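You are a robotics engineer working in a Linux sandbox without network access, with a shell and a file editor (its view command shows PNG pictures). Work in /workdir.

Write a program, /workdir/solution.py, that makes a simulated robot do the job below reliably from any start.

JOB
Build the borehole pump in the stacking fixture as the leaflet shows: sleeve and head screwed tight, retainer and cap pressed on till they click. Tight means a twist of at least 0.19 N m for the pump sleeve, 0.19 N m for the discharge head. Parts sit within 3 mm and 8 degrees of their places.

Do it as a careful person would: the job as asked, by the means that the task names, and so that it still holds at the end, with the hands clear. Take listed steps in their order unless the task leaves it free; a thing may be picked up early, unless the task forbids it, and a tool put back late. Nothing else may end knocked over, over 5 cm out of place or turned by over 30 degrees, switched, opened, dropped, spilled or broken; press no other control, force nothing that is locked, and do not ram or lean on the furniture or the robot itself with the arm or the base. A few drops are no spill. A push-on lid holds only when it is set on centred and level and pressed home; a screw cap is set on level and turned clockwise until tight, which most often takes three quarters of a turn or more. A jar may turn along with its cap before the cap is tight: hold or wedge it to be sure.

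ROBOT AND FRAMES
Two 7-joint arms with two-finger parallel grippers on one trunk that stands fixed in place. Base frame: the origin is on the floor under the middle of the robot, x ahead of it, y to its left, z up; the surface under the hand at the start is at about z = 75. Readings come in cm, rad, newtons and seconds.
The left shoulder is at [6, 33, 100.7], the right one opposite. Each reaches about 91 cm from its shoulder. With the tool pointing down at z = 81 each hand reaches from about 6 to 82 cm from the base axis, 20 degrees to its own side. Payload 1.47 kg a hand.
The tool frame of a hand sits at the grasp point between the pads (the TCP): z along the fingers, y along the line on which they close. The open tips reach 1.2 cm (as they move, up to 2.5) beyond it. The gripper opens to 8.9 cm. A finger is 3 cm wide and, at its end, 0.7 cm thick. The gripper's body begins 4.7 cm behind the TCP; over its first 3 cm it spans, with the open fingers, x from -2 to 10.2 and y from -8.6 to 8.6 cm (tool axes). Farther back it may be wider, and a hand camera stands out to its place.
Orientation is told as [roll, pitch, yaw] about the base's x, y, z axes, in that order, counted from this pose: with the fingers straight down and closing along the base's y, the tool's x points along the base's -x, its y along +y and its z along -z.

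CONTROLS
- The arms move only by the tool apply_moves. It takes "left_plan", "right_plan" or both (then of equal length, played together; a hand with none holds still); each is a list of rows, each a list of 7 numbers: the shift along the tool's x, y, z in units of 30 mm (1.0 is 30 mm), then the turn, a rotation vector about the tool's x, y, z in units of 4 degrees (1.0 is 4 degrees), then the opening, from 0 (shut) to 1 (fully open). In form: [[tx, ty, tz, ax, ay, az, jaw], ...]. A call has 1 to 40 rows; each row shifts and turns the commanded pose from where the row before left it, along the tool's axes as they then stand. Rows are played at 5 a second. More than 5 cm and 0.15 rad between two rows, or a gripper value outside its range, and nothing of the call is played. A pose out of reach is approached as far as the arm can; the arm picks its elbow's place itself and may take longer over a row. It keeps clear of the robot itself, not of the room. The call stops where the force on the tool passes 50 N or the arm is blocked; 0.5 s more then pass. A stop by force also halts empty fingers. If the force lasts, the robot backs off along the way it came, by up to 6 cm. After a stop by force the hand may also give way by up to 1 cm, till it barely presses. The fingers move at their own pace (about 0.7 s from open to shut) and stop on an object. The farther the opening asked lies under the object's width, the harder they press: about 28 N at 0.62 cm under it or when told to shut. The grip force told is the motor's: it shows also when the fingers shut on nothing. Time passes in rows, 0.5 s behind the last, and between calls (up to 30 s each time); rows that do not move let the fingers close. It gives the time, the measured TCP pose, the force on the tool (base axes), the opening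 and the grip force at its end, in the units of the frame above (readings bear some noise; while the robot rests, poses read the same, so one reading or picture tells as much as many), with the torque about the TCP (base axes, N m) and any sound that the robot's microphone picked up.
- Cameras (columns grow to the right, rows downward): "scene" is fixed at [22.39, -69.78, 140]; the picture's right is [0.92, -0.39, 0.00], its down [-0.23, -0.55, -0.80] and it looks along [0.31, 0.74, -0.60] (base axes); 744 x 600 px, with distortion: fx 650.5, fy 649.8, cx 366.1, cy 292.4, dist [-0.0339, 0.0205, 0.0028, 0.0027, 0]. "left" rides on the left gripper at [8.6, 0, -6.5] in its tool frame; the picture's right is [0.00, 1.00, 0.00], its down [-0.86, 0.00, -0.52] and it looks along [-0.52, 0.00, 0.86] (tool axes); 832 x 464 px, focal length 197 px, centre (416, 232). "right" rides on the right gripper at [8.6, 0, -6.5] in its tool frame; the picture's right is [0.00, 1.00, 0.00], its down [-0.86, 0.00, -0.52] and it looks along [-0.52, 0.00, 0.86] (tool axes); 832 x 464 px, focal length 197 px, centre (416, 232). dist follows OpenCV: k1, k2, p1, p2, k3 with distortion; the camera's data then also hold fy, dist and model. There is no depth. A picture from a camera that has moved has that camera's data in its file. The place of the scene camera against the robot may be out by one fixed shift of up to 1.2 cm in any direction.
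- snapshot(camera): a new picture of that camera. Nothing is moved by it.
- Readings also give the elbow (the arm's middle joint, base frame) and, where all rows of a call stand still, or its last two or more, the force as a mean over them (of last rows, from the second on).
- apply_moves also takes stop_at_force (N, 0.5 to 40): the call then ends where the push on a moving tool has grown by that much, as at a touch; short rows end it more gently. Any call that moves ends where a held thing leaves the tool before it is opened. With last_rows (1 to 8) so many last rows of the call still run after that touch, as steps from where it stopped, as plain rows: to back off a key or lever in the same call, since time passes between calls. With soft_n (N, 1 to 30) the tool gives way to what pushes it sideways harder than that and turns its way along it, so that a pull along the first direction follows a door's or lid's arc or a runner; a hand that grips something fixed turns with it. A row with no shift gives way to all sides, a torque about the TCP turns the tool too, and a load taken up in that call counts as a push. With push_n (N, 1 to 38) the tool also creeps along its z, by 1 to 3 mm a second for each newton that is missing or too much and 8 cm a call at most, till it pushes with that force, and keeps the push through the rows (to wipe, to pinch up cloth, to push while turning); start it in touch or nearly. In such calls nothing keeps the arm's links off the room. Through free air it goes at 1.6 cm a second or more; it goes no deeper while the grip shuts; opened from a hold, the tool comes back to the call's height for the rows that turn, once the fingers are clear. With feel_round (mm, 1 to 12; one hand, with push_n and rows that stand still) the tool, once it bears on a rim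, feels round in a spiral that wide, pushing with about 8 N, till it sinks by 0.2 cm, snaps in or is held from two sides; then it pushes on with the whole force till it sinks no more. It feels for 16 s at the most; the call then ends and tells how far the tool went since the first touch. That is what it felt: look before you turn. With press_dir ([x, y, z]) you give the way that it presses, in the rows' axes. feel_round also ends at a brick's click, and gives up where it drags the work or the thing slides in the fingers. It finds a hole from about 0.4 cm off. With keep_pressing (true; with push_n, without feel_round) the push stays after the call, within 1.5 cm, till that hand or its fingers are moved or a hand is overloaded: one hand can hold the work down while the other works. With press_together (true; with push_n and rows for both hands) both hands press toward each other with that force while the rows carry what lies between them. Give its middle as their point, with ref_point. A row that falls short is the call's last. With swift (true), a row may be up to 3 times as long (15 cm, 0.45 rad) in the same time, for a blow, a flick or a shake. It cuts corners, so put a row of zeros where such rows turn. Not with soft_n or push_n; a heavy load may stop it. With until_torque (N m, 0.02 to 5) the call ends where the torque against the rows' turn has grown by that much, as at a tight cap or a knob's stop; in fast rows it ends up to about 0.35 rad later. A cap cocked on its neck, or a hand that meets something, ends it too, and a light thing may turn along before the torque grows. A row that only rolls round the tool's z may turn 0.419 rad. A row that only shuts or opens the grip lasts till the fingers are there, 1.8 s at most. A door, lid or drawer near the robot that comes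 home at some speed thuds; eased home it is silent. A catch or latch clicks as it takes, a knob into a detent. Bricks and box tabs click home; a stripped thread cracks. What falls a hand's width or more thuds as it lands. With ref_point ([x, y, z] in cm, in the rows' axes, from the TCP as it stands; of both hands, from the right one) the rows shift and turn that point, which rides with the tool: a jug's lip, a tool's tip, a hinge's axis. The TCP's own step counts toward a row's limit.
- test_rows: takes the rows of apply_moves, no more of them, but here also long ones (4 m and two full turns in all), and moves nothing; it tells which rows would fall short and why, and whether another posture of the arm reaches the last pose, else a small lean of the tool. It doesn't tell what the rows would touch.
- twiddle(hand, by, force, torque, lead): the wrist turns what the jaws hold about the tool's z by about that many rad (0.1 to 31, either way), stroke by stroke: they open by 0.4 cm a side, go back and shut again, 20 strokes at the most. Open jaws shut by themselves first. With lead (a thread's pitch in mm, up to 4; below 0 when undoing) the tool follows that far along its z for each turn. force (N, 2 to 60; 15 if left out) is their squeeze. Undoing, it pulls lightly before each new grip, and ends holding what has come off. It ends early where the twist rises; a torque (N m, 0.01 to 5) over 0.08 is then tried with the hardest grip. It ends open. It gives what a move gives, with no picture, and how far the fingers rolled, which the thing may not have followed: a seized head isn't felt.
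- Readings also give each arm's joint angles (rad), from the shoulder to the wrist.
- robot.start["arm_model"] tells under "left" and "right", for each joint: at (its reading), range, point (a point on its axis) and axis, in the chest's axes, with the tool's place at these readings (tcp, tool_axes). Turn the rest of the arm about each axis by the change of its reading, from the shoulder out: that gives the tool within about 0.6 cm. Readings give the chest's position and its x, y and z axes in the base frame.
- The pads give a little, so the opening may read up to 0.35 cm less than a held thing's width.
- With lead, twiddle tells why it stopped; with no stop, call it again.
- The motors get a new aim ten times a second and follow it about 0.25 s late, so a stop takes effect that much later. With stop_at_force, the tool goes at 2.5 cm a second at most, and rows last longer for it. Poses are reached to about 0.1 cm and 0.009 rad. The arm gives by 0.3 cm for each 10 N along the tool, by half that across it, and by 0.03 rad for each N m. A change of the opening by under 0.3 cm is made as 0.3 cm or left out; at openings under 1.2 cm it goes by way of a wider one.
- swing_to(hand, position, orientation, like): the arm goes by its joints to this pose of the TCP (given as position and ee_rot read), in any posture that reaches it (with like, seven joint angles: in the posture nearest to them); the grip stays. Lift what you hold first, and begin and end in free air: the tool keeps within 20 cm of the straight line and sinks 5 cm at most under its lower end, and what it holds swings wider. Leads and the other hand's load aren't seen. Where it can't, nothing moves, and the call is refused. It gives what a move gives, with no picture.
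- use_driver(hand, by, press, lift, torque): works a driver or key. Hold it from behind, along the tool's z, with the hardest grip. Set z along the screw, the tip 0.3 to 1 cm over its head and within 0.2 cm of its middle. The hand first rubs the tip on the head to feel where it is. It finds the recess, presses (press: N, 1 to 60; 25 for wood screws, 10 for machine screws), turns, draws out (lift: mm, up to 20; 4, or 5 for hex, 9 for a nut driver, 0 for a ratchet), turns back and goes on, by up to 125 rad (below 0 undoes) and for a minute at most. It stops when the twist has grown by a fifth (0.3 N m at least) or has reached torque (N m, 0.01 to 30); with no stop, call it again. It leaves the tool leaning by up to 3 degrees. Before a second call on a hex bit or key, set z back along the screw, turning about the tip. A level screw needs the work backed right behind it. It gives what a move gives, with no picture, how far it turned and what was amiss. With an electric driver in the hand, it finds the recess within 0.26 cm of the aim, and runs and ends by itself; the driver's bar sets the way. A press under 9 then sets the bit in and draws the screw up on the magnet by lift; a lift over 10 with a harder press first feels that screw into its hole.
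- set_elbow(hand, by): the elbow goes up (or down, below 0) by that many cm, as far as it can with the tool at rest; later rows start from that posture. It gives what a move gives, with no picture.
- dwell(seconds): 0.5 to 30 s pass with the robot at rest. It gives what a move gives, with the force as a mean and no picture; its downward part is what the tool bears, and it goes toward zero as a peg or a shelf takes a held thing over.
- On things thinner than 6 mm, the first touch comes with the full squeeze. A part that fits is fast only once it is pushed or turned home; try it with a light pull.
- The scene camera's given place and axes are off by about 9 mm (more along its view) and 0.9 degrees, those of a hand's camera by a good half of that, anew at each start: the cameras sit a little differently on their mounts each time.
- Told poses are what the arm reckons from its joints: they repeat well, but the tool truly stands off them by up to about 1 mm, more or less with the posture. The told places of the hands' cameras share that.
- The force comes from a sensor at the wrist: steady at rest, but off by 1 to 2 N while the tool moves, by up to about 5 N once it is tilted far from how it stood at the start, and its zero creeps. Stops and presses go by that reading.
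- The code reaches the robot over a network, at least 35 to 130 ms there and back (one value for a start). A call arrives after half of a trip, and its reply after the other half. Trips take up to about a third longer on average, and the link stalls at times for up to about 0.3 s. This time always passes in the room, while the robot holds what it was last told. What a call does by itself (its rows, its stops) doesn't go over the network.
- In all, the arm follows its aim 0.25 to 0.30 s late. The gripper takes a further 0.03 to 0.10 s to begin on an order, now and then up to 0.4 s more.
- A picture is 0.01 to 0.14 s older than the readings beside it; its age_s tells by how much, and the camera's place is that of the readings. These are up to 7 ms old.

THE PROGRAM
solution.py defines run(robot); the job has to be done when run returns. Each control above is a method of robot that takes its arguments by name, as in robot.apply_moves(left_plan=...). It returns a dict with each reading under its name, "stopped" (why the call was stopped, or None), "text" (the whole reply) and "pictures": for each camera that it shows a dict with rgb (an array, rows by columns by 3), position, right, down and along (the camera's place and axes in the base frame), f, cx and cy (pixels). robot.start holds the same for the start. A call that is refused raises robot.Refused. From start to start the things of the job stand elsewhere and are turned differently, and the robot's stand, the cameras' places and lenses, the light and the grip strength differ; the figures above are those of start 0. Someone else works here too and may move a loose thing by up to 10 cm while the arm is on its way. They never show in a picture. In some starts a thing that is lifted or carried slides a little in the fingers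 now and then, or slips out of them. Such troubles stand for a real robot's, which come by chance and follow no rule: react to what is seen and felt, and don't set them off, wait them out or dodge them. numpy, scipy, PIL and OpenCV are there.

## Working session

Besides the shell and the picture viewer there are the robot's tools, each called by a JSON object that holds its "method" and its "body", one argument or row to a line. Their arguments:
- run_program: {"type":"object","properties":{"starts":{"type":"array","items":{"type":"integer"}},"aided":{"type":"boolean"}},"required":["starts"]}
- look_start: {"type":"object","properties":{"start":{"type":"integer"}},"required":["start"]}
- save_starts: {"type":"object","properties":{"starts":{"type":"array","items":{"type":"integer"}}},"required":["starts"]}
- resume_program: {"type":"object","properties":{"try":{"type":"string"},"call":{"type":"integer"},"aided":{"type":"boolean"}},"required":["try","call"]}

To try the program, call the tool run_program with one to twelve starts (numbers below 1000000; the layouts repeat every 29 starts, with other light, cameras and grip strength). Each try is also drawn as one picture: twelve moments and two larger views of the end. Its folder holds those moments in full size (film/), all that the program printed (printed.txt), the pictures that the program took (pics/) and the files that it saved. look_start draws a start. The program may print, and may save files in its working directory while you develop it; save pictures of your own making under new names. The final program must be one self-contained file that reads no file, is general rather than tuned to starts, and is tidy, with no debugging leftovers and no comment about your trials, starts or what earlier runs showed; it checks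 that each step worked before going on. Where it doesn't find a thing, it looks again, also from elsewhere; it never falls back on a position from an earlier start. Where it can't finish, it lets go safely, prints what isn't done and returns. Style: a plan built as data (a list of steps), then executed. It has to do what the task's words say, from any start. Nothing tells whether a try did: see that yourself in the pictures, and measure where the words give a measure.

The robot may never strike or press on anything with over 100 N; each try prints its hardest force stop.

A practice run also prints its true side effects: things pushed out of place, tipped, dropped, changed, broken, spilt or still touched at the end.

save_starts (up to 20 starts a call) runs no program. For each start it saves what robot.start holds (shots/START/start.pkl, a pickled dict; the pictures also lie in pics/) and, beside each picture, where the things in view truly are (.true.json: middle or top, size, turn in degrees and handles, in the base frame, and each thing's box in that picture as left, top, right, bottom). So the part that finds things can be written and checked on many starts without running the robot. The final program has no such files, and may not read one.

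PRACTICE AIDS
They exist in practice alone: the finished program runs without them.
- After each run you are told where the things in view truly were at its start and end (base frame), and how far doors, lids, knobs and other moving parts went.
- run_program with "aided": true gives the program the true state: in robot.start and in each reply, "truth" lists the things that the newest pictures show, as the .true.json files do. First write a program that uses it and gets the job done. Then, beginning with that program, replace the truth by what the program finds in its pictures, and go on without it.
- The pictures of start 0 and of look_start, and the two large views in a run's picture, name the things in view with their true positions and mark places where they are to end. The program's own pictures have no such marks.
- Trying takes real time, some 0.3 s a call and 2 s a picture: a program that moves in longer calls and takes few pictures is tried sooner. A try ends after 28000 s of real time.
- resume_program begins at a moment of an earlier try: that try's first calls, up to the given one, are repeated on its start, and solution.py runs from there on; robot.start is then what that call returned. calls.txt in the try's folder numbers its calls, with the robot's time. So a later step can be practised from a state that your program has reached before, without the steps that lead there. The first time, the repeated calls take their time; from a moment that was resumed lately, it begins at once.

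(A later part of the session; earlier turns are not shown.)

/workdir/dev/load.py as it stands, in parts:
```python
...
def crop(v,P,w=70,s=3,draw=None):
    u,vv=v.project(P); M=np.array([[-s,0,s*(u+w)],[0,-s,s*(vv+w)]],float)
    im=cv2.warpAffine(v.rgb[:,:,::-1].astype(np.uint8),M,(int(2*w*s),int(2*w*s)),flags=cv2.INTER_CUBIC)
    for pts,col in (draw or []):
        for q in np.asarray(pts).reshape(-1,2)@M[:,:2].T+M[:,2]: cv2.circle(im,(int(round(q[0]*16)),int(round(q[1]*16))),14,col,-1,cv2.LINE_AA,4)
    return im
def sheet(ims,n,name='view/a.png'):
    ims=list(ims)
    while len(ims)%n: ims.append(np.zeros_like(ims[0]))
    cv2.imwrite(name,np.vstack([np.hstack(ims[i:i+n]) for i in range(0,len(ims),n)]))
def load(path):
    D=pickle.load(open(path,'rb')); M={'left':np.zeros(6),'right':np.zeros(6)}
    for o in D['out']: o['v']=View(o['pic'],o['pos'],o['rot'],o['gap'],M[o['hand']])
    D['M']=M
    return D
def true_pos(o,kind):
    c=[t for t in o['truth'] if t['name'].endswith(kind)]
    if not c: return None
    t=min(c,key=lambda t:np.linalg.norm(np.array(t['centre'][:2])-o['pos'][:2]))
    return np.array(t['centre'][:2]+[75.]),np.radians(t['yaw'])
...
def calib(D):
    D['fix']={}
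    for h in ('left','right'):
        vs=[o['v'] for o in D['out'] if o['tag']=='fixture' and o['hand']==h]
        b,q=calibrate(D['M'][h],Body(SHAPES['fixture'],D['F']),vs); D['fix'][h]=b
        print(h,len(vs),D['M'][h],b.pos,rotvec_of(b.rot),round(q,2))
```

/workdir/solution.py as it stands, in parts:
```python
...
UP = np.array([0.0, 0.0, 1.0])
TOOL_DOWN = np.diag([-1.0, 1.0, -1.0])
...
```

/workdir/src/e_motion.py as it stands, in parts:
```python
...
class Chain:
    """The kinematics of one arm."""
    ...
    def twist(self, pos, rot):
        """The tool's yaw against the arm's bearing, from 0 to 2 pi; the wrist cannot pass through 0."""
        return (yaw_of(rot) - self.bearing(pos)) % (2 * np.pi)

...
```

```bash
cd /workdir && cat dev/load.py dev/x_collect.py dev/t_survey.py; cat dev/base.py | head -50
```

```text
import sys,time,pickle,glob,json; sys.path.insert(0,'dev')
exec(''.join(open(f).read() for f in sorted(glob.glob('/workdir/src/*.py'))))
np.set_printoptions(precision=3,suppress=True,linewidth=160)
def crop(v,P,w=70,s=3,draw=None):
    u,vv=v.project(P); M=np.array([[-s,0,s*(u+w)],[0,-s,s*(vv+w)]],float)
    im=cv2.warpAffine(v.rgb[:,:,::-1].astype(np.uint8),M,(int(2*w*s),int(2*w*s)),flags=cv2.INTER_CUBIC)
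    for pts,col in (draw or []):
        for q in np.asarray(pts).reshape(-1,2)@M[:,:2].T+M[:,2]: cv2.circle(im,(int(round(q[0]*16)),int(round(q[1]*16))),14,col,-1,cv2.LINE_AA,4)
    return im
def sheet(ims,n,name='view/a.png'):
    ims=list(ims)
    while len(ims)%n: ims.append(np.zeros_like(ims[0]))
    cv2.imwrite(name,np.vstack([np.hstack(ims[i:i+n]) for i in range(0,len(ims),n)]))
def load(path):
    D=pickle.load(open(path,'rb')); M={'left':np.zeros(6),'right':np.zeros(6)}
    for o in D['out']: o['v']=View(o['pic'],o['pos'],o['rot'],o['gap'],M[o['hand']])
    D['M']=M
    return D
def true_pos(o,kind):
    c=[t for t in o['truth'] if t['name'].endswith(kind)]
    if not c: return None
    t=min(c,key=lambda t:np.linalg.norm(np.array(t['centre'][:2])-o['pos'][:2]))
    return np.array(t['centre'][:2]+[75.]),np.radians(t['yaw'])
def overlay(v,b,w=70,s=3,blockers=(),at=None):
    g=Sighting(v,b,blockers)
    px=v.project(b.pos+g.local@b.rot.T)
    return crop(v,b.pos+b.rot[:,2]*1.5 if at is None else at,w,s,[(px,(0,0,255)),(g.found[g.weights>0.3],(0,255,0))])
def calib(D):
    D['fix']={}
    for h in ('left','right'):
        vs=[o['v'] for o in D['out'] if o['tag']=='fixture' and o['hand']==h]
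        b,q=calibrate(D['M'][h],Body(SHAPES['fixture'],D['F']),vs); D['fix'][h]=b
        print(h,len(vs),D['M'][h],b.pos,rotvec_of(b.rot),round(q,2))

import pickle
def bench_points(kind,pos,yaw=0):
    if kind=='sleeve':
        c=column(np.zeros(3),[(0,-6.7),(2.7,-6.7),(2.7,6.7)])
        return pos+2.7*UP+c@(turn(yaw*UP)@turn([0,np.pi/2,0])).T
    return np.vstack([column(pos,b) for b in HULLS[kind]])
def run(robot):
    H={n:Hand(robot,n) for n in ('left','right')}
    vs=[h.view_of(robot.start) for h in H.values()]
    lf,q=find_leaflet(vs); F=Finder(vs,(30,-25),(80,35),lf).find('fixture')[0][0]
    T=[(t['name'].split()[-1],np.array(t['centre'][:2]+[75.]),np.radians(t['yaw'])) for t in robot.start['truth']]
    g=np.stack(np.meshgrid(np.linspace(-21,21,29),np.linspace(0,29.7,21)),-1).reshape(-1,2)
    fixed=[lf.points(g[:,0],g[:,1]),F+box_corners(np.linspace(-5.5,5.5,12),np.linspace(-6.5,6.5,14),[1.3]),column(F,[(3.8,1),(3.8,2.2)]),
           F+box_corners(np.linspace(27,45,7),np.linspace(-70,70,48),[58])]
    O=np.vstack(fixed+[bench_points(*t) for t in T])
    hub=F+[-14,0,0]; out=[]
    def go(h,pos,rot):
        st=h.route(np.array(pos,float),rot,O,hub)
        r=h.play(h.path(st)+[st[-1]])
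        q=h.chain.solve(np.array(pos,float),rot)
        print(h.name,r,np.round(h.at-h.pos,2),np.round(rotvec_of(h.at_rot@h.rot.T),3),h.reply[h.name+'_joint angles'],None if q is None else q.round(2),h.reply['time_s'])
    def shot(h,tag):
        r=robot.snapshot(camera=h.name); out.append(dict(tag=tag,hand=h.name,pic=r['pictures'][h.name],pos=h.at,rot=h.at_rot,gap=h.gap,truth=r.get('truth'),joints=h.reply[h.name+'_joint angles']))
    def park(h): go(h,[36,h.chain.side*46,102],attitude(h.chain.side*1.2))
    def ok(h,pos,rot): return h.chain.solve(pos,rot) is not None and min(clearance(pos+z*UP,rot,hand_boxes(8.9),O) for z in (0,4,8,12))>0.8 and lowest(pos,rot,hand_boxes(8.9))>76
    park(H['right'])
    for h in H.values():
        s=h.chain.side
        for cam,yaw in (((-4,36),0.9),((-10,10),0.5)):
            rot=attitude(s*yaw,-0.2); c=F+[cam[0],s*cam[1],35]
            rot=attitude(h.chain.bearing(c)+s*0.8,-0.25)
            go(h,c-rot@[8.6,0,-6.5],rot); shot(h,'survey')
        for tw,lean,d in ((45,0,7),(135,0,7),(225,0,7),(315,0,7),(300,0.4,4),(200,-0.4,6),(90,0.4,4)):
            tw=np.radians(tw if s>0 else 360-tw)
            for dd in (0,2,4,6,8,10,12):
                rot=attitude(h.chain.bearing(F)+tw,lean); pos=F+2.2*UP+(d+dd)*UP-rot[:,2]*0
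                if ok(h,pos,rot): go(h,pos,rot); shot(h,'fixture'); break
        done=set()
        for k,p,yaw in sorted(T,key=lambda t:-t[1][0]):
            if (p[1]-F[1])*s<0 or k in done: continue
            top=max(z for b in HULLS[k] for r,z in b) if k!='sleeve' else 5.4
            got=0
            for lean,dz in ((0,3),(0.5,0.5)):
              for tw in (90,270,135,225,50,310,180):
                rot=attitude(h.chain.bearing(p)+np.radians(tw if s>0 else 360-tw),lean); pos=p+(top+dz)*UP-rot[:,2]*(3*lean)
                if lean and k=='housing': pos=p+4*UP-rot[:,2]*2-heading(yaw_of(rot))*5
                if ok(h,pos,rot):
                    go(h,pos,rot); shot(h,k); got=1
                    if lean==0:
                        p2=pos+heading(yaw_of(rot))*7
                        if ok(h,p2,rot): go(h,p2,rot); shot(h,k)
                    break
            if got: done.add(k)
        park(h)
    pickle.dump(dict(out=out,F=F,leaf=(lf.foot,lf.yaw)),open('out.pkl','wb'))
import sys,time; sys.path.insert(0,'dev')
exec(''.join(open('src/'+f).read() for f in ('a_head.py','b_view.py','c_survey.py')))
from base import rot_of,pickle
from colors import truth
import collections
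S=collections.defaultdict(list); FIX={}
for s in (map(int,sys.argv[1:]) if len(sys.argv)>1 else range(29)):
    t0=time.time()
    st=pickle.load(open(f'shots/{s}/start.pkl','rb'))
    vs=[View(st['pictures'][h],np.array(st[h+'_position']),rot_of(st[h+'_ee_rot']),8.88,np.zeros(6)) for h in ('left','right')]
    lf,q=find_leaflet(vs)
    F=Finder(vs,(30,-25),(80,35),lf); fx=F.find('fixture',2); p=fx[0][0]; FIX[s]=(p,lf.foot,lf.yaw)
    msg=f'{s} fix {p[:2].round(1)} {fx[0][1]:.2f}/{fx[1][1]:.2f} leaf {(lf.foot-p)[:2].round(1)} {np.degrees(lf.yaw):.0f} q{q:.2f}'
    F=Finder(vs,p-[26,55,0],p+[28,55,0],lf); F.explain(*hulls('fixture',p))
    T=truth(s)
    for k,n in SEARCH_ORDER:
        r=F.find(k,n+1)
        tt=np.array([t['centre'][:2] for t in T if t['name'].endswith(k)])
        for pos,sc,yaw in r[:n]:
            e=np.linalg.norm(tt-pos[:2],axis=1).min()
            if e>2: msg+=f' | BAD {k} {pos[:2].round(0)} {sc:.2f}'
            else: S[k].append(sc)
            if sc>0.3: F.explain(*hulls(k,pos,yaw))
        if len(r)>n: S[k+'2'].append(r[n][1])
    print(msg,'%.1fs'%(time.time()-t0))
for k,v in S.items(): print(k,np.percentile(v,[0,10,50,90,100]).round(2))
if len(FIX)==29: pickle.dump(FIX,open('dev/fix.pkl','wb'))
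import numpy as np, cv2, pickle
from scipy.spatial.transform import Rotation as Rot
R0=np.diag([-1.,1.,-1.])
def rot_of(rpy): return Rot.from_euler('xyz',rpy).as_matrix()@R0
def rpy_of(R): return Rot.from_matrix(R@R0.T).as_euler('xyz')
def down(yaw=0.,pitch=0.,roll=0.):
    return rot_of(np.radians([roll,pitch,yaw]))
class Arm:
    def __init__(s,robot,name):
        s.r=robot; s.n=name; s.sync(robot.start); s.jaw=min(1,robot.start[name+'_finger_gap']/8.88)
    def sync(s,rep):
        s.rep=rep; s.p=np.array(rep[s.n+'_position'],float); s.R=rot_of(rep[s.n+'_ee_rot'])
    def rows(s,way,step=4.0,ang=0.14):
        rows=[];p,R=s.p.copy(),s.R.copy()
        for (q,Q,jaw) in way:
            q=np.array(q,float); Q=R if Q is None else Q
            rv=Rot.from_matrix(R.T@Q).as_rotvec()
            n=max(1,int(np.ceil(max(np.linalg.norm(q-p)/step,np.linalg.norm(rv)/ang))))
            d=(q-p)/n; dR=Rot.from_rotvec(rv/n).as_matrix()
            if jaw is not None: s.jaw=jaw
            for i in range(n):
                rows.append([*(R.T@d/3.0),*(np.degrees(rv/n)/4),s.jaw]); R=R@dR
            p=q
        return [[float(v) for v in r] for r in rows]
    def go(s,*way,step=4.0,ang=0.14,**kw):
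        rows=s.rows(way,step,ang)
        for i in range(0,len(rows),40):
            rep=s.r.apply_moves(**{s.n+'_plan':rows[i:i+40]},**kw)
            s.sync(rep)
            if rep['stopped']: print('stopped',rep['stopped']); break
        return rep
    def snap(s):
        return s.r.snapshot(camera=s.n)
def ray(c,u,v):
    d=np.array(c['along'])+np.array(c['right'])*(u-c['cx'])/c['f']+np.array(c['down'])*(v-c['cy'])/c['f']
    return np.array(c['position'],float),d/np.linalg.norm(d)
def tri(rays):
    A=np.zeros((3,3));b=np.zeros(3)
    for o,d in rays:
        M=np.eye(3)-np.outer(d,d);A+=M;b+=M@o
    return np.linalg.solve(A,b)
def proj(c,P):
    d=np.asarray(P,float)-np.array(c['position']); z=d@np.array(c['along'])
    return np.stack([c['cx']+c['f']*(d@np.array(c['right']))/z,c['cy']+c['f']*(d@np.array(c['down']))/z],-1)
```

```bash
cd /workdir && ls start0/pics runs/007_start0 runs/007_start0/pics | head -40; ls view | head -60; cat shots/0/pics/*left.true.json | head -60; python3 -c "
import pickle
s=pickle.load(open('shots/0/start.pkl','rb')); print(s.keys()); print(s['text'][:1500])"
```

```text
runs/007_start0:
calls.txt
film
film.png
out.pkl
pics
printed.txt
solution.py

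runs/007_start0/pics:
000_left.json
000_left.png
000_right.json
000_right.png
000_scene.json
000_scene.png
005_left.json
005_left.png
007_left.json
007_left.png
010_left.json
010_left.png
012_left.json
012_left.png
015_left.json
015_left.png
017_left.json
017_left.png
020_left.json
020_left.png
022_left.json
022_left.png
025_left.json
025_left.png
027_left.json
027_left.png
030_left.json
030_left.png
033_left.json
033_left.png
a.png
b.png
leaf.png
m0.png
m1.png
m2.png
{"time_s": 0.0, "things": [{"name": "intake housing", "centre": [46.4, 23.5, 77.8], "size": [5.6, 5.6, 5.6], "yaw": 50.0, "tilt": 0, "foot_top_z": [75.0, 80.6], "box": [387, 169, 426, 212]}, {"name": "pump shaft", "centre": [56.1, 29.0, 82.5], "size": [1.8, 1.8, 13.8], "yaw": -69.0, "tilt": 0, "foot_top_z": [75.6, 89.4], "box": [434, 237, 451, 296]}, {"name": "stage impeller", "centre": [34.5, 18.3, 76.2], "size": [4.0, 4.0, 2.4], "yaw": -118.0, "tilt": 0, "foot_top_z": [75.0, 77.4], "box": [350, 77, 382, 115]}, {"name": "stage diffuser", "centre": [61.5, 3.9, 76.2], "size": [4.8, 4.8, 2.4], "yaw": -112.0, "tilt": 0, "foot_top_z": [75.0, 77.4], "box": [295, 247, 325, 273]}, {"name": "stage impeller", "centre": [48.6, 42.1, 76.2], "size": [4.0, 4.0, 2.4], "yaw": -40.0, "tilt": 0, "foot_top_z": [75.0, 77.4], "box": [505, 186, 532, 211]}, {"name": "stage diffuser", "centre": [39.2, 8.6, 76.2], "size": [4.8, 4.8, 2.4], "yaw": 151.0, "tilt": 0, "foot_top_z": [75.0, 77.4], "box": [277, 117, 321, 156]}, {"name": "stage impeller", "centre": [35.3, 27.2, 76.2], "size": [4.0, 4.0, 2.4], "yaw": 56.0, "tilt": 0, "foot_top_z": [75.0, 77.4], "box": [419, 85, 449, 121]}, {"name": "stage diffuser", "centre": [32.0, -23.6, 76.2], "size": [4.8, 4.8, 2.4], "yaw": 154.0, "tilt": 0, "foot_top_z": [75.0, 77.4], "box": [0, 44, 61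, 95]}, {"name": "stage impeller", "centre": [38.3, 39.9, 76.2], "size": [4.0, 4.0, 2.4], "yaw": 140.0, "tilt": 0, "foot_top_z": [75.0, 77.4], "box": [506, 113, 539, 146]}, {"name": "stage diffuser", "centre": [40.5, -1.8, 76.2], "size": [4.8, 4.8, 2.4], "yaw": -76.0, "tilt": 0, "foot_top_z": [75.0, 77.4], "box": [205, 127, 254, 165]}, {"name": "top bearing", "centre": [60.5, 19.0, 75.8], "size": [4.8, 4.8, 1.6], "yaw": 55.0, "tilt": 0, "foot_top_z": [75.0, 76.6], "box": [374, 244, 399, 266]}, {"name": "valve poppet", "centre": [57.4, -8.6, 76.8], "size": [2.7, 2.7, 3.7], "yaw": 36.0, "tilt": 0, "foot_top_z": [75.0, 78.7], "box": [224, 235, 248, 253]}, {"name": "pump sleeve", "centre": [74.0, -23.1, 77.7], "size": [5.4, 5.4, 13.4], "yaw": -69.0, "tilt": 90, "foot_top_z": [75.0, 80.4], "box": [165, 289, 239, 328]}, {"name": "discharge head", "centre": [41.6, -20.3, 77.5], "size": [5.6, 5.6, 5.0], "yaw": -53.0, "tilt": 0, "foot_top_z": [75.0, 80.0], "box": [50, 134, 138, 176]}, {"name": "valve retainer", "centre": [50.3, -12.7, 75.9], "size": [3.6, 3.6, 1.8], "yaw": -90.0, "tilt": 0, "foot_top_z": [75.0, 76.8], "box": [179, 197, 210, 219]}, {"name": "outlet cap", "centre": [50.9, -24.4, 75.6], "size": [4.3, 4.3, 1.3], "yaw": 150.0, "tilt": 0, "foot_top_z": [75.0, 76.3], "box": [113, 197, 152, 223]}]}dict_keys(['stopped', 'text', 'time_s', 'left_position', 'left_ee_rot', 'left_force', 'left_torque', 'left_finger_gap', 'left_finger_force', 'left_joint angles', 'left_elbow', 'right_position', 'right_ee_rot', 'right_force', 'right_torque', 'right_finger_gap', 'right_finger_force', 'right_joint angles', 'right_elbow', 'chest position', 'chest axes', 'pictures', 'arm_model'])
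time_s: 0.0
left_position: [44.62, 25.25, 100.89]
left_ee_rot: [0.0, 0.0, 0.0]
left_force: [0.0, 0.0, 0.0]
left_torque: [0.0, 0.0, 0.0]
left_finger_gap: 8.88
left_finger_force: 0.0
left_joint angles: [1.332, -0.527, -0.942, 2.185, -0.435, 1.311, -2.566]
left_elbow: [7.19, 45.71, 127.62]
right_position: [37.19, -12.22, 106.87]
right_ee_rot: [0.0, 0.0, 0.0]
right_force: [0.0, 0.0, 0.0]
right_torque: [0.0, 0.0, 0.0]
right_finger_gap: 8.88
right_finger_force: 0.0
right_joint angles: [1.087, -0.391, -0.407, 2.1, -0.154, 1.407, -2.409]
right_elbow: [4.7, -39.92, 129.59]
chest position: [0.02, 0.01, 100.7]
chest axes: [[1.0, 0.0004, 0.0], [-0.0004, 1.0, 0.0], [0.0, 0.0, 1.0]]
```

View /workdir/start0/pics/000_scene.png

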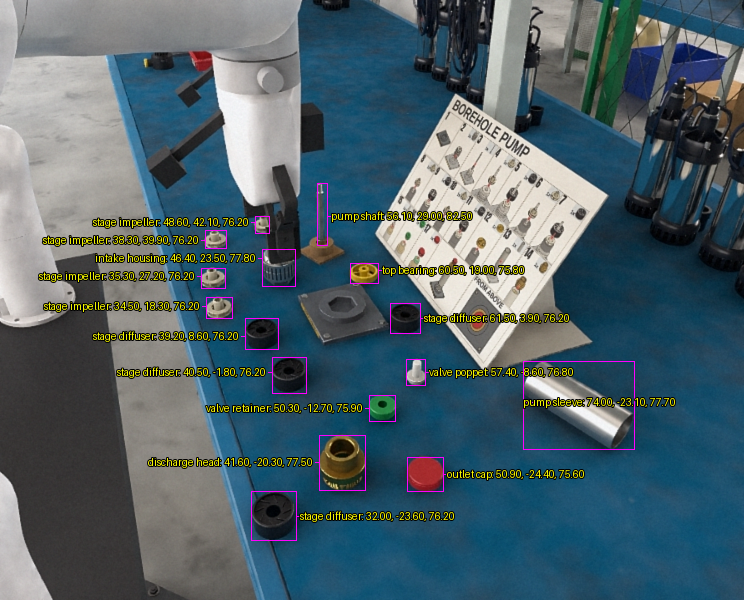

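```bash
cd /workdir && cat > /tmp/t.py <<'E'
exec(open('dev/load.py').read())
D=load('runs/007_start0/out.pkl'); calib(D)
ims=[]
seen=set()
for o in D['out']:
    k=o['tag']
    if k in('survey','fixture'): continue
    tp=true_pos(o,k)
    if tp is None: continue
    n=sum(1 for s in seen if s[0]==k)
    if n>=2: continue
    seen.add((k,n))
    ims.append(crop(o['v'],tp[0]+UP*(7 if k=='shaft' else 2),w=(110 if k in('shaft','sleeve') else 55),s=(1.5 if k in('shaft','sleeve') else 3)))
sheet(ims,5)
print([o['tag'] for o in D['out']])
cv2.imwrite('view/b.png',np.vstack([np.hstack([o['v'].rgb[:,:,::-1] for o in D['out'] if o['tag']=='survey' and o['hand']==h]) for h in ('left','right')]))
E
python3 /tmp/t.py
```

```text
left 7 [-0.434  0.011  0.447 -0.002 -0.003  0.007] [52.966 10.018 75.   ] [0.    0.    0.004] 0.7
right 7 [-0.229  0.126 -0.721 -0.     0.002  0.   ] [52.998 10.106 75.   ] [ 0.     0.    -0.003] 0.74
['survey', 'survey', 'fixture', 'fixture', 'fixture', 'fixture', 'fixture', 'fixture', 'fixture', 'bearing', 'bearing', 'shaft', 'shaft', 'shaft', 'impeller', 'impeller', 'impeller', 'housing', 'housing', 'survey', 'survey', 'fixture', 'fixture', 'fixture', 'fixture', 'fixture', 'fixture', 'fixture', 'sleeve', 'sleeve', 'sleeve', 'diffuser', 'diffuser', 'poppet', 'poppet', 'poppet', 'cap', 'cap', 'cap', 'retainer', 'retainer', 'retainer', 'head', 'head', 'head'][ WARN:0@4.575] global loadsave.cpp:1063 imwrite_ Unsupported depth image for selected encoder is fallbacked to CV_8U.
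```

View /workdir/view/a.png

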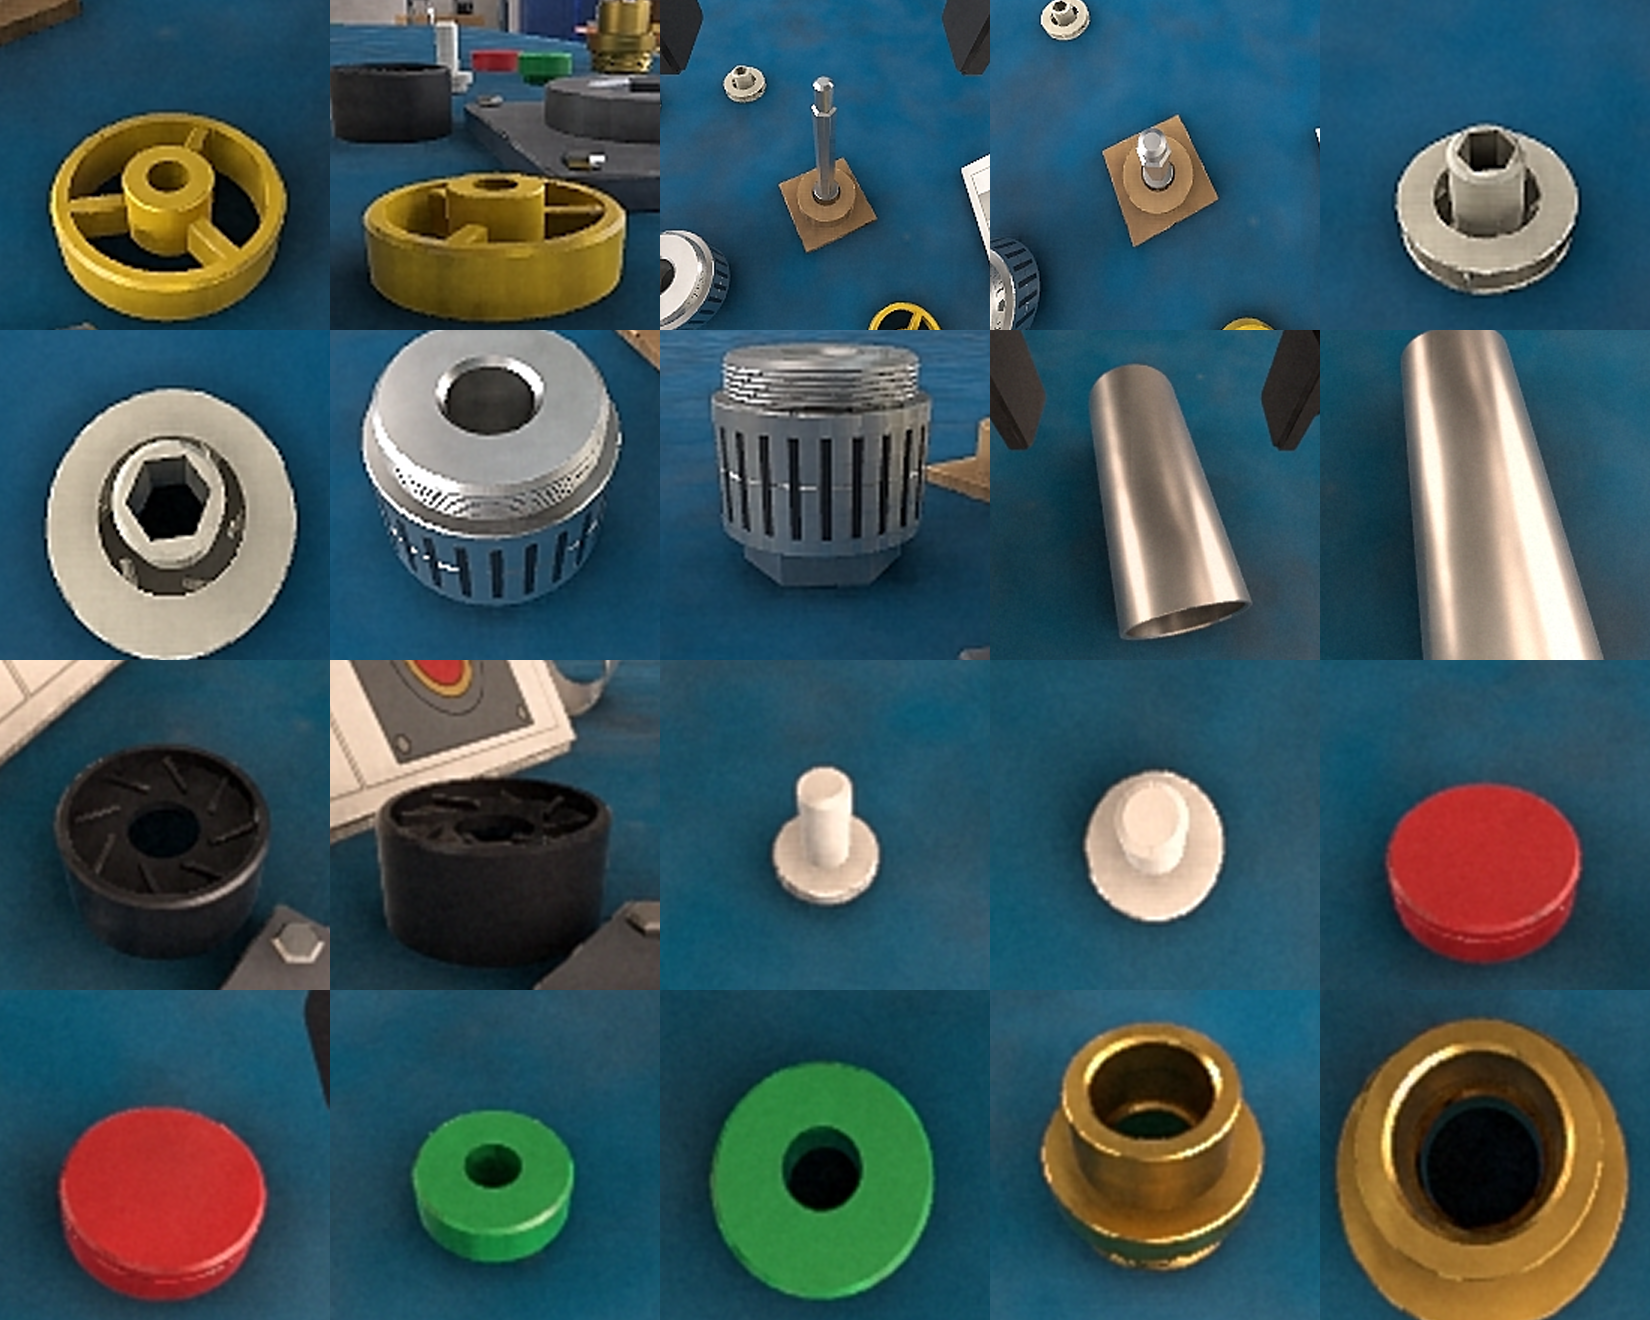

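View /workdir/view/b.png

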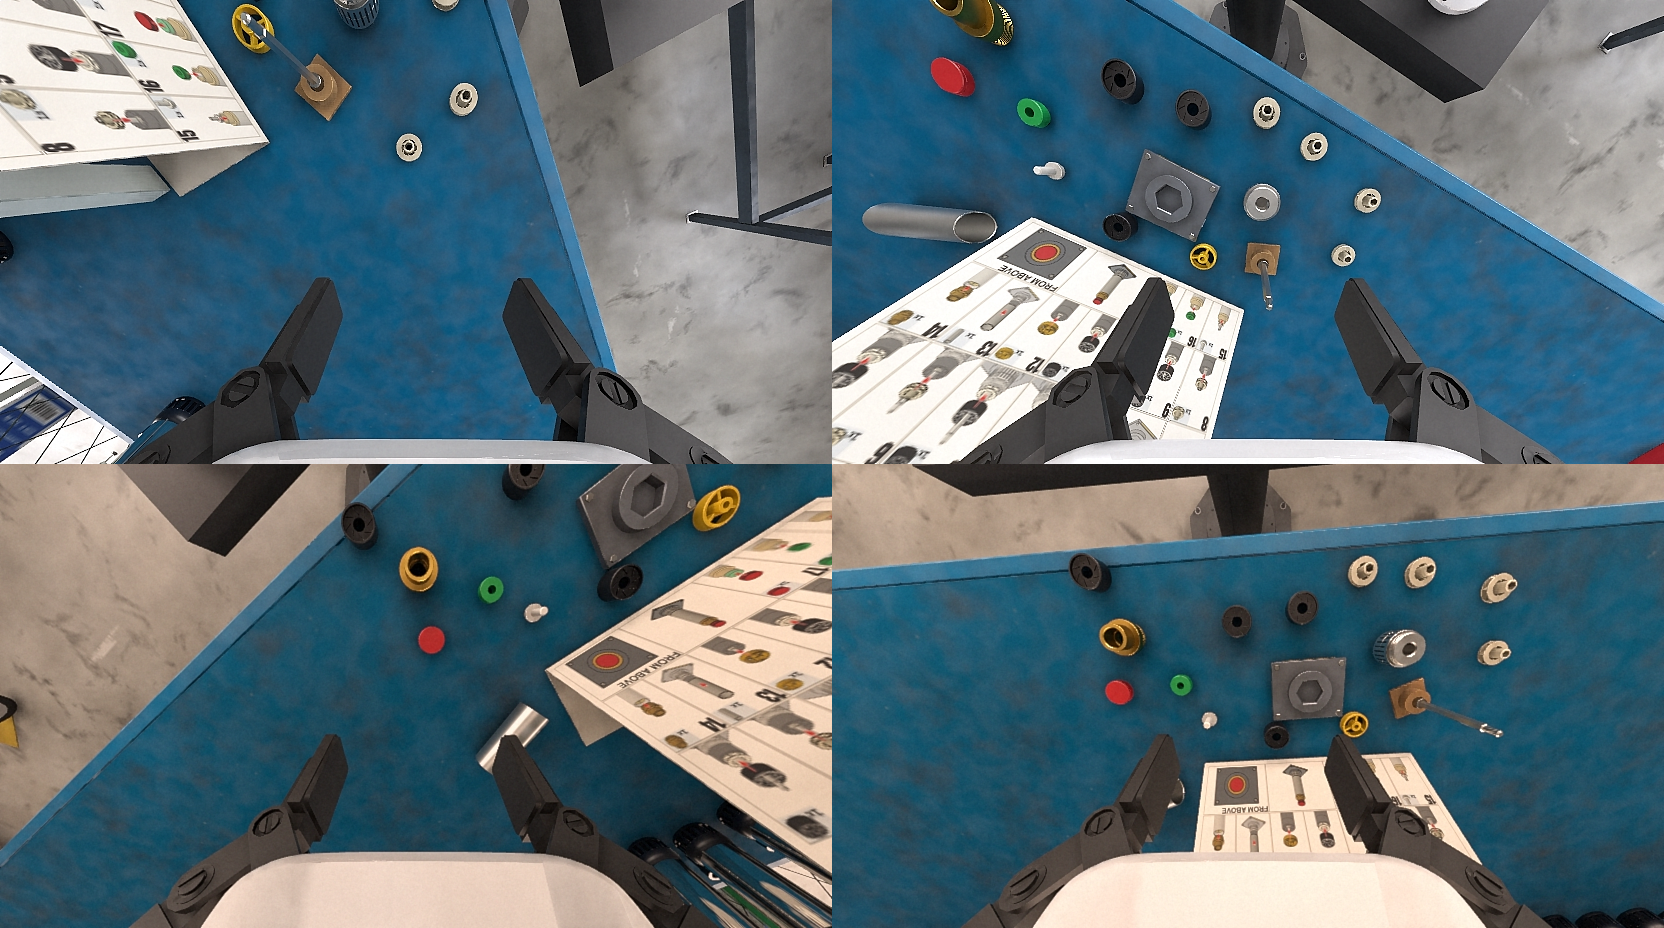

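```bash
cd /workdir && df -h . | tail -1; cat > /tmp/t.py <<'E'
exec(open('dev/load.py').read())
for s in range(29):
    st=pickle.load(open(f'shots/{s}/start.pkl','rb'))
    o=str(s)
    for h in ('left','right'):
        c=Chain(st,h); p=np.array(st[h+'_position']); r=Rotation.from_euler('xyz',st[h+'_ee_rot']).as_matrix()@TOOL_DOWN
        q=np.array(st[h+'_joint angles'])
        o+=f' | {p.round(0)} tw {np.degrees(c.twist(p,r)):.0f} j3 {q[2]:.1f} j5 {q[4]:.1f} j7 {q[6]:.1f}'
    print(o)
print(c.range.T); print(c.points, c.tcp)
E
python3 /tmp/t.py; cat runs/007_start0/calls.txt | sed -n 1,12p | cut -c1-200; cat runs/007_start0/pics/005_left.json
```

```text
/dev/vda        252G  1.9G   80G   3% /
0 | [ 45.  25. 101.] tw 11 j3 -0.9 j5 -0.4 j7 -2.6 | [ 37. -12. 107.] tw 326 j3 -0.4 j5 -0.2 j7 -2.4
1 | [ 36.  30. 110.] tw 7 j3 -0.6 j5 -0.4 j7 -2.5 | [ 44. -13. 104.] tw 333 j3 -0.4 j5 -0.1 j7 -2.6
2 | [ 38.  26. 107.] tw 12 j3 -0.7 j5 -0.5 j7 -2.4 | [ 39.  -6. 106.] tw 321 j3 0.0 j5 0.0 j7 -2.5
3 | [ 49.   3. 107.] tw 35 j3 0.4 j5 -0.1 j7 -2.5 | [ 43. -48. 101.] tw 22 j3 0.8 j5 0.3 j7 2.5
4 | [ 42.  18. 101.] tw 22 j3 -0.8 j5 -0.3 j7 -2.5 | [ 38. -10. 107.] tw 324 j3 -0.2 j5 -0.1 j7 -2.5
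5 | [ 39.  24. 106.] tw 15 j3 -0.3 j5 -0.1 j7 -2.8 | [ 43. -18. 107.] tw 338 j3 -0.8 j5 -0.3 j7 -2.4
6 | [ 49.   9. 101.] tw 29 j3 0.2 j5 -0.0 j7 -2.6 | [ 48. -36. 104.] tw 4 j3 0.9 j5 0.3 j7 2.8
7 | [ 46.   1. 103.] tw 39 j3 0.2 j5 -0.0 j7 -2.5 | [ 44. -32. 102.] tw 359 j3 -0.9 j5 -0.5 j7 -2.7
8 | [ 43.  39. 102.] tw 351 j3 0.6 j5 0.2 j7 2.8 | [ 46.  -5. 103.] tw 325 j3 0.1 j5 -0.0 j7 -2.5
9 | [ 41.  21. 109.] tw 18 j3 -0.3 j5 -0.1 j7 -2.7 | [ 42. -20. 106.] tw 340 j3 -0.8 j5 -0.4 j7 -2.4
10 | [ 42.  21. 106.] tw 19 j3 -0.7 j5 -0.3 j7 -2.5 | [ 44. -15. 105.] tw 335 j3 -0.9 j5 -0.3 j7 -2.4
11 | [ 39.   6. 110.] tw 40 j3 0.0 j5 0.0 j7 -2.5 | [ 49. -40. 107.] tw 9 j3 1.1 j5 0.4 j7 2.6
12 | [ 39.   6. 106.] tw 39 j3 0.1 j5 0.0 j7 -2.5 | [ 56. -28. 100.] tw 354 j3 -1.5 j5 -0.7 j7 -2.6
13 | [ 42.  20. 109.] tw 20 j3 -0.3 j5 -0.1 j7 -2.7 | [ 42. -20. 102.] tw 340 j3 -0.9 j5 -0.4 j7 -2.4
14 | [ 46.  35. 100.] tw 357 j3 -1.0 j5 -0.4 j7 -2.8 | [ 38.  -9. 107.] tw 323 j3 -0.1 j5 -0.0 j7 -2.5
15 | [ 37.  12. 109.] tw 34 j3 -0.4 j5 -0.1 j7 -2.4 | [ 42. -19. 104.] tw 339 j3 -0.8 j5 -0.4 j7 -2.4
16 | [ 38.   8. 107.] tw 38 j3 -0.0 j5 -0.0 j7 -2.5 | [ 40. -28. 107.] tw 352 j3 -0.8 j5 -0.6 j7 -2.3
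17 | [ 40.  35. 106.] tw 356 j3 0.7 j5 0.4 j7 2.6 | [ 46.  -4. 104.] tw 325 j3 0.1 j5 -0.0 j7 -2.5
18 | [ 43.  16. 100.] tw 24 j3 -0.2 j5 -0.1 j7 -2.7 | [ 42. -20. 104.] tw 340 j3 -0.8 j5 -0.4 j7 -2.4
19 | [ 43.  18. 108.] tw 23 j3 -0.2 j5 -0.1 j7 -2.7 | [ 60. -27. 100.] tw 353 j3 1.5 j5 -0.7 j7 -2.6
20 | [ 41.  21. 107.] tw 18 j3 -0.3 j5 -0.1 j7 -2.7 | [ 37. -13. 109.] tw 327 j3 -0.4 j5 -0.1 j7 -2.4
21 | [ 45.  10. 105.] tw 31 j3 0.0 j5 0.0 j7 -2.6 | [ 55. -32. 102.] tw 358 j3 -1.5 j5 -0.6 j7 -2.7
22 | [ 43.  18. 104.] tw 23 j3 -0.3 j5 -0.1 j7 -2.7 | [ 40. -22. 104.] tw 343 j3 -0.8 j5 -0.5 j7 -2.4
23 | [ 45.  11. 104.] tw 29 j3 -0.1 j5 -0.0 j7 -2.6 | [ 42. -29. 110.] tw 353 j3 -0.9 j5 -0.6 j7 -2.4
24 | [ 38.   9. 110.] tw 37 j3 -0.2 j5 -0.0 j7 -2.5 | [ 47. -26. 102.] tw 350 j3 -1.1 j5 -0.6 j7 -2.5
25 | [ 55.  33. 103.] tw 360 j3 -1.4 j5 -0.8 j7 -2.6 | [ 44. -14. 101.] tw 334 j3 -0.9 j5 -0.2 j7 -2.5
26 | [ 37.  11. 109.] tw 35 j3 -0.4 j5 -0.1 j7 -2.4 | [ 42. -19. 101.] tw 339 j3 -0.9 j5 -0.4 j7 -2.4
27 | [ 35.  17. 110.] tw 29 j3 -0.3 j5 -0.1 j7 -2.5 | [ 38. -11. 108.] tw 325 j3 -0.2 j5 -0.1 j7 -2.5
28 | [ 38.   8. 107.] tw 37 j3 -0.1 j5 -0.0 j7 -2.5 | [ 39. -32. 105.] tw 359 j3 -0.7 j5 -0.5 j7 -2.6
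[[-3.054 -2.025 -3.054 -0.052 -3.054 -1.658 -3.054]
 [ 3.054  2.059  3.054  3.159  3.054  3.107  3.054]]
[[  6.033 -32.988 100.71 ]
 [  6.033 -32.988 100.71 ]
 [ -3.83  -50.592 121.95 ]
 [  0.61  -49.83  124.64 ]
 [ 32.474 -35.897 129.46 ]
 [ 32.474 -35.897 129.46 ]
 [ 39.093 -32.144 119.75 ]] [ 39.083 -32.134 104.78 ]
1 5.8 s apply_moves
2 11.1 s apply_moves
3 11.2 s snapshot
4 14.1 s apply_moves
5 14.2 s snapshot
6 17.1 s apply_moves
7 17.2 s snapshot
8 20.9 s apply_moves
9 21.0 s snapshot
10 24.7 s apply_moves
11 24.8 s snapshot
12 28.5 s apply_moves
{"position": [49.01, 46.03, 109.94], "right": [-0.8874, 0.461, 0.0005], "down": [0.4419, 0.8502, 0.2861], "along": [0.1314, 0.2542, -0.9582], "f": 197.3, "cx": 416.0, "cy": 232.0, "age_s": 0.032}
```

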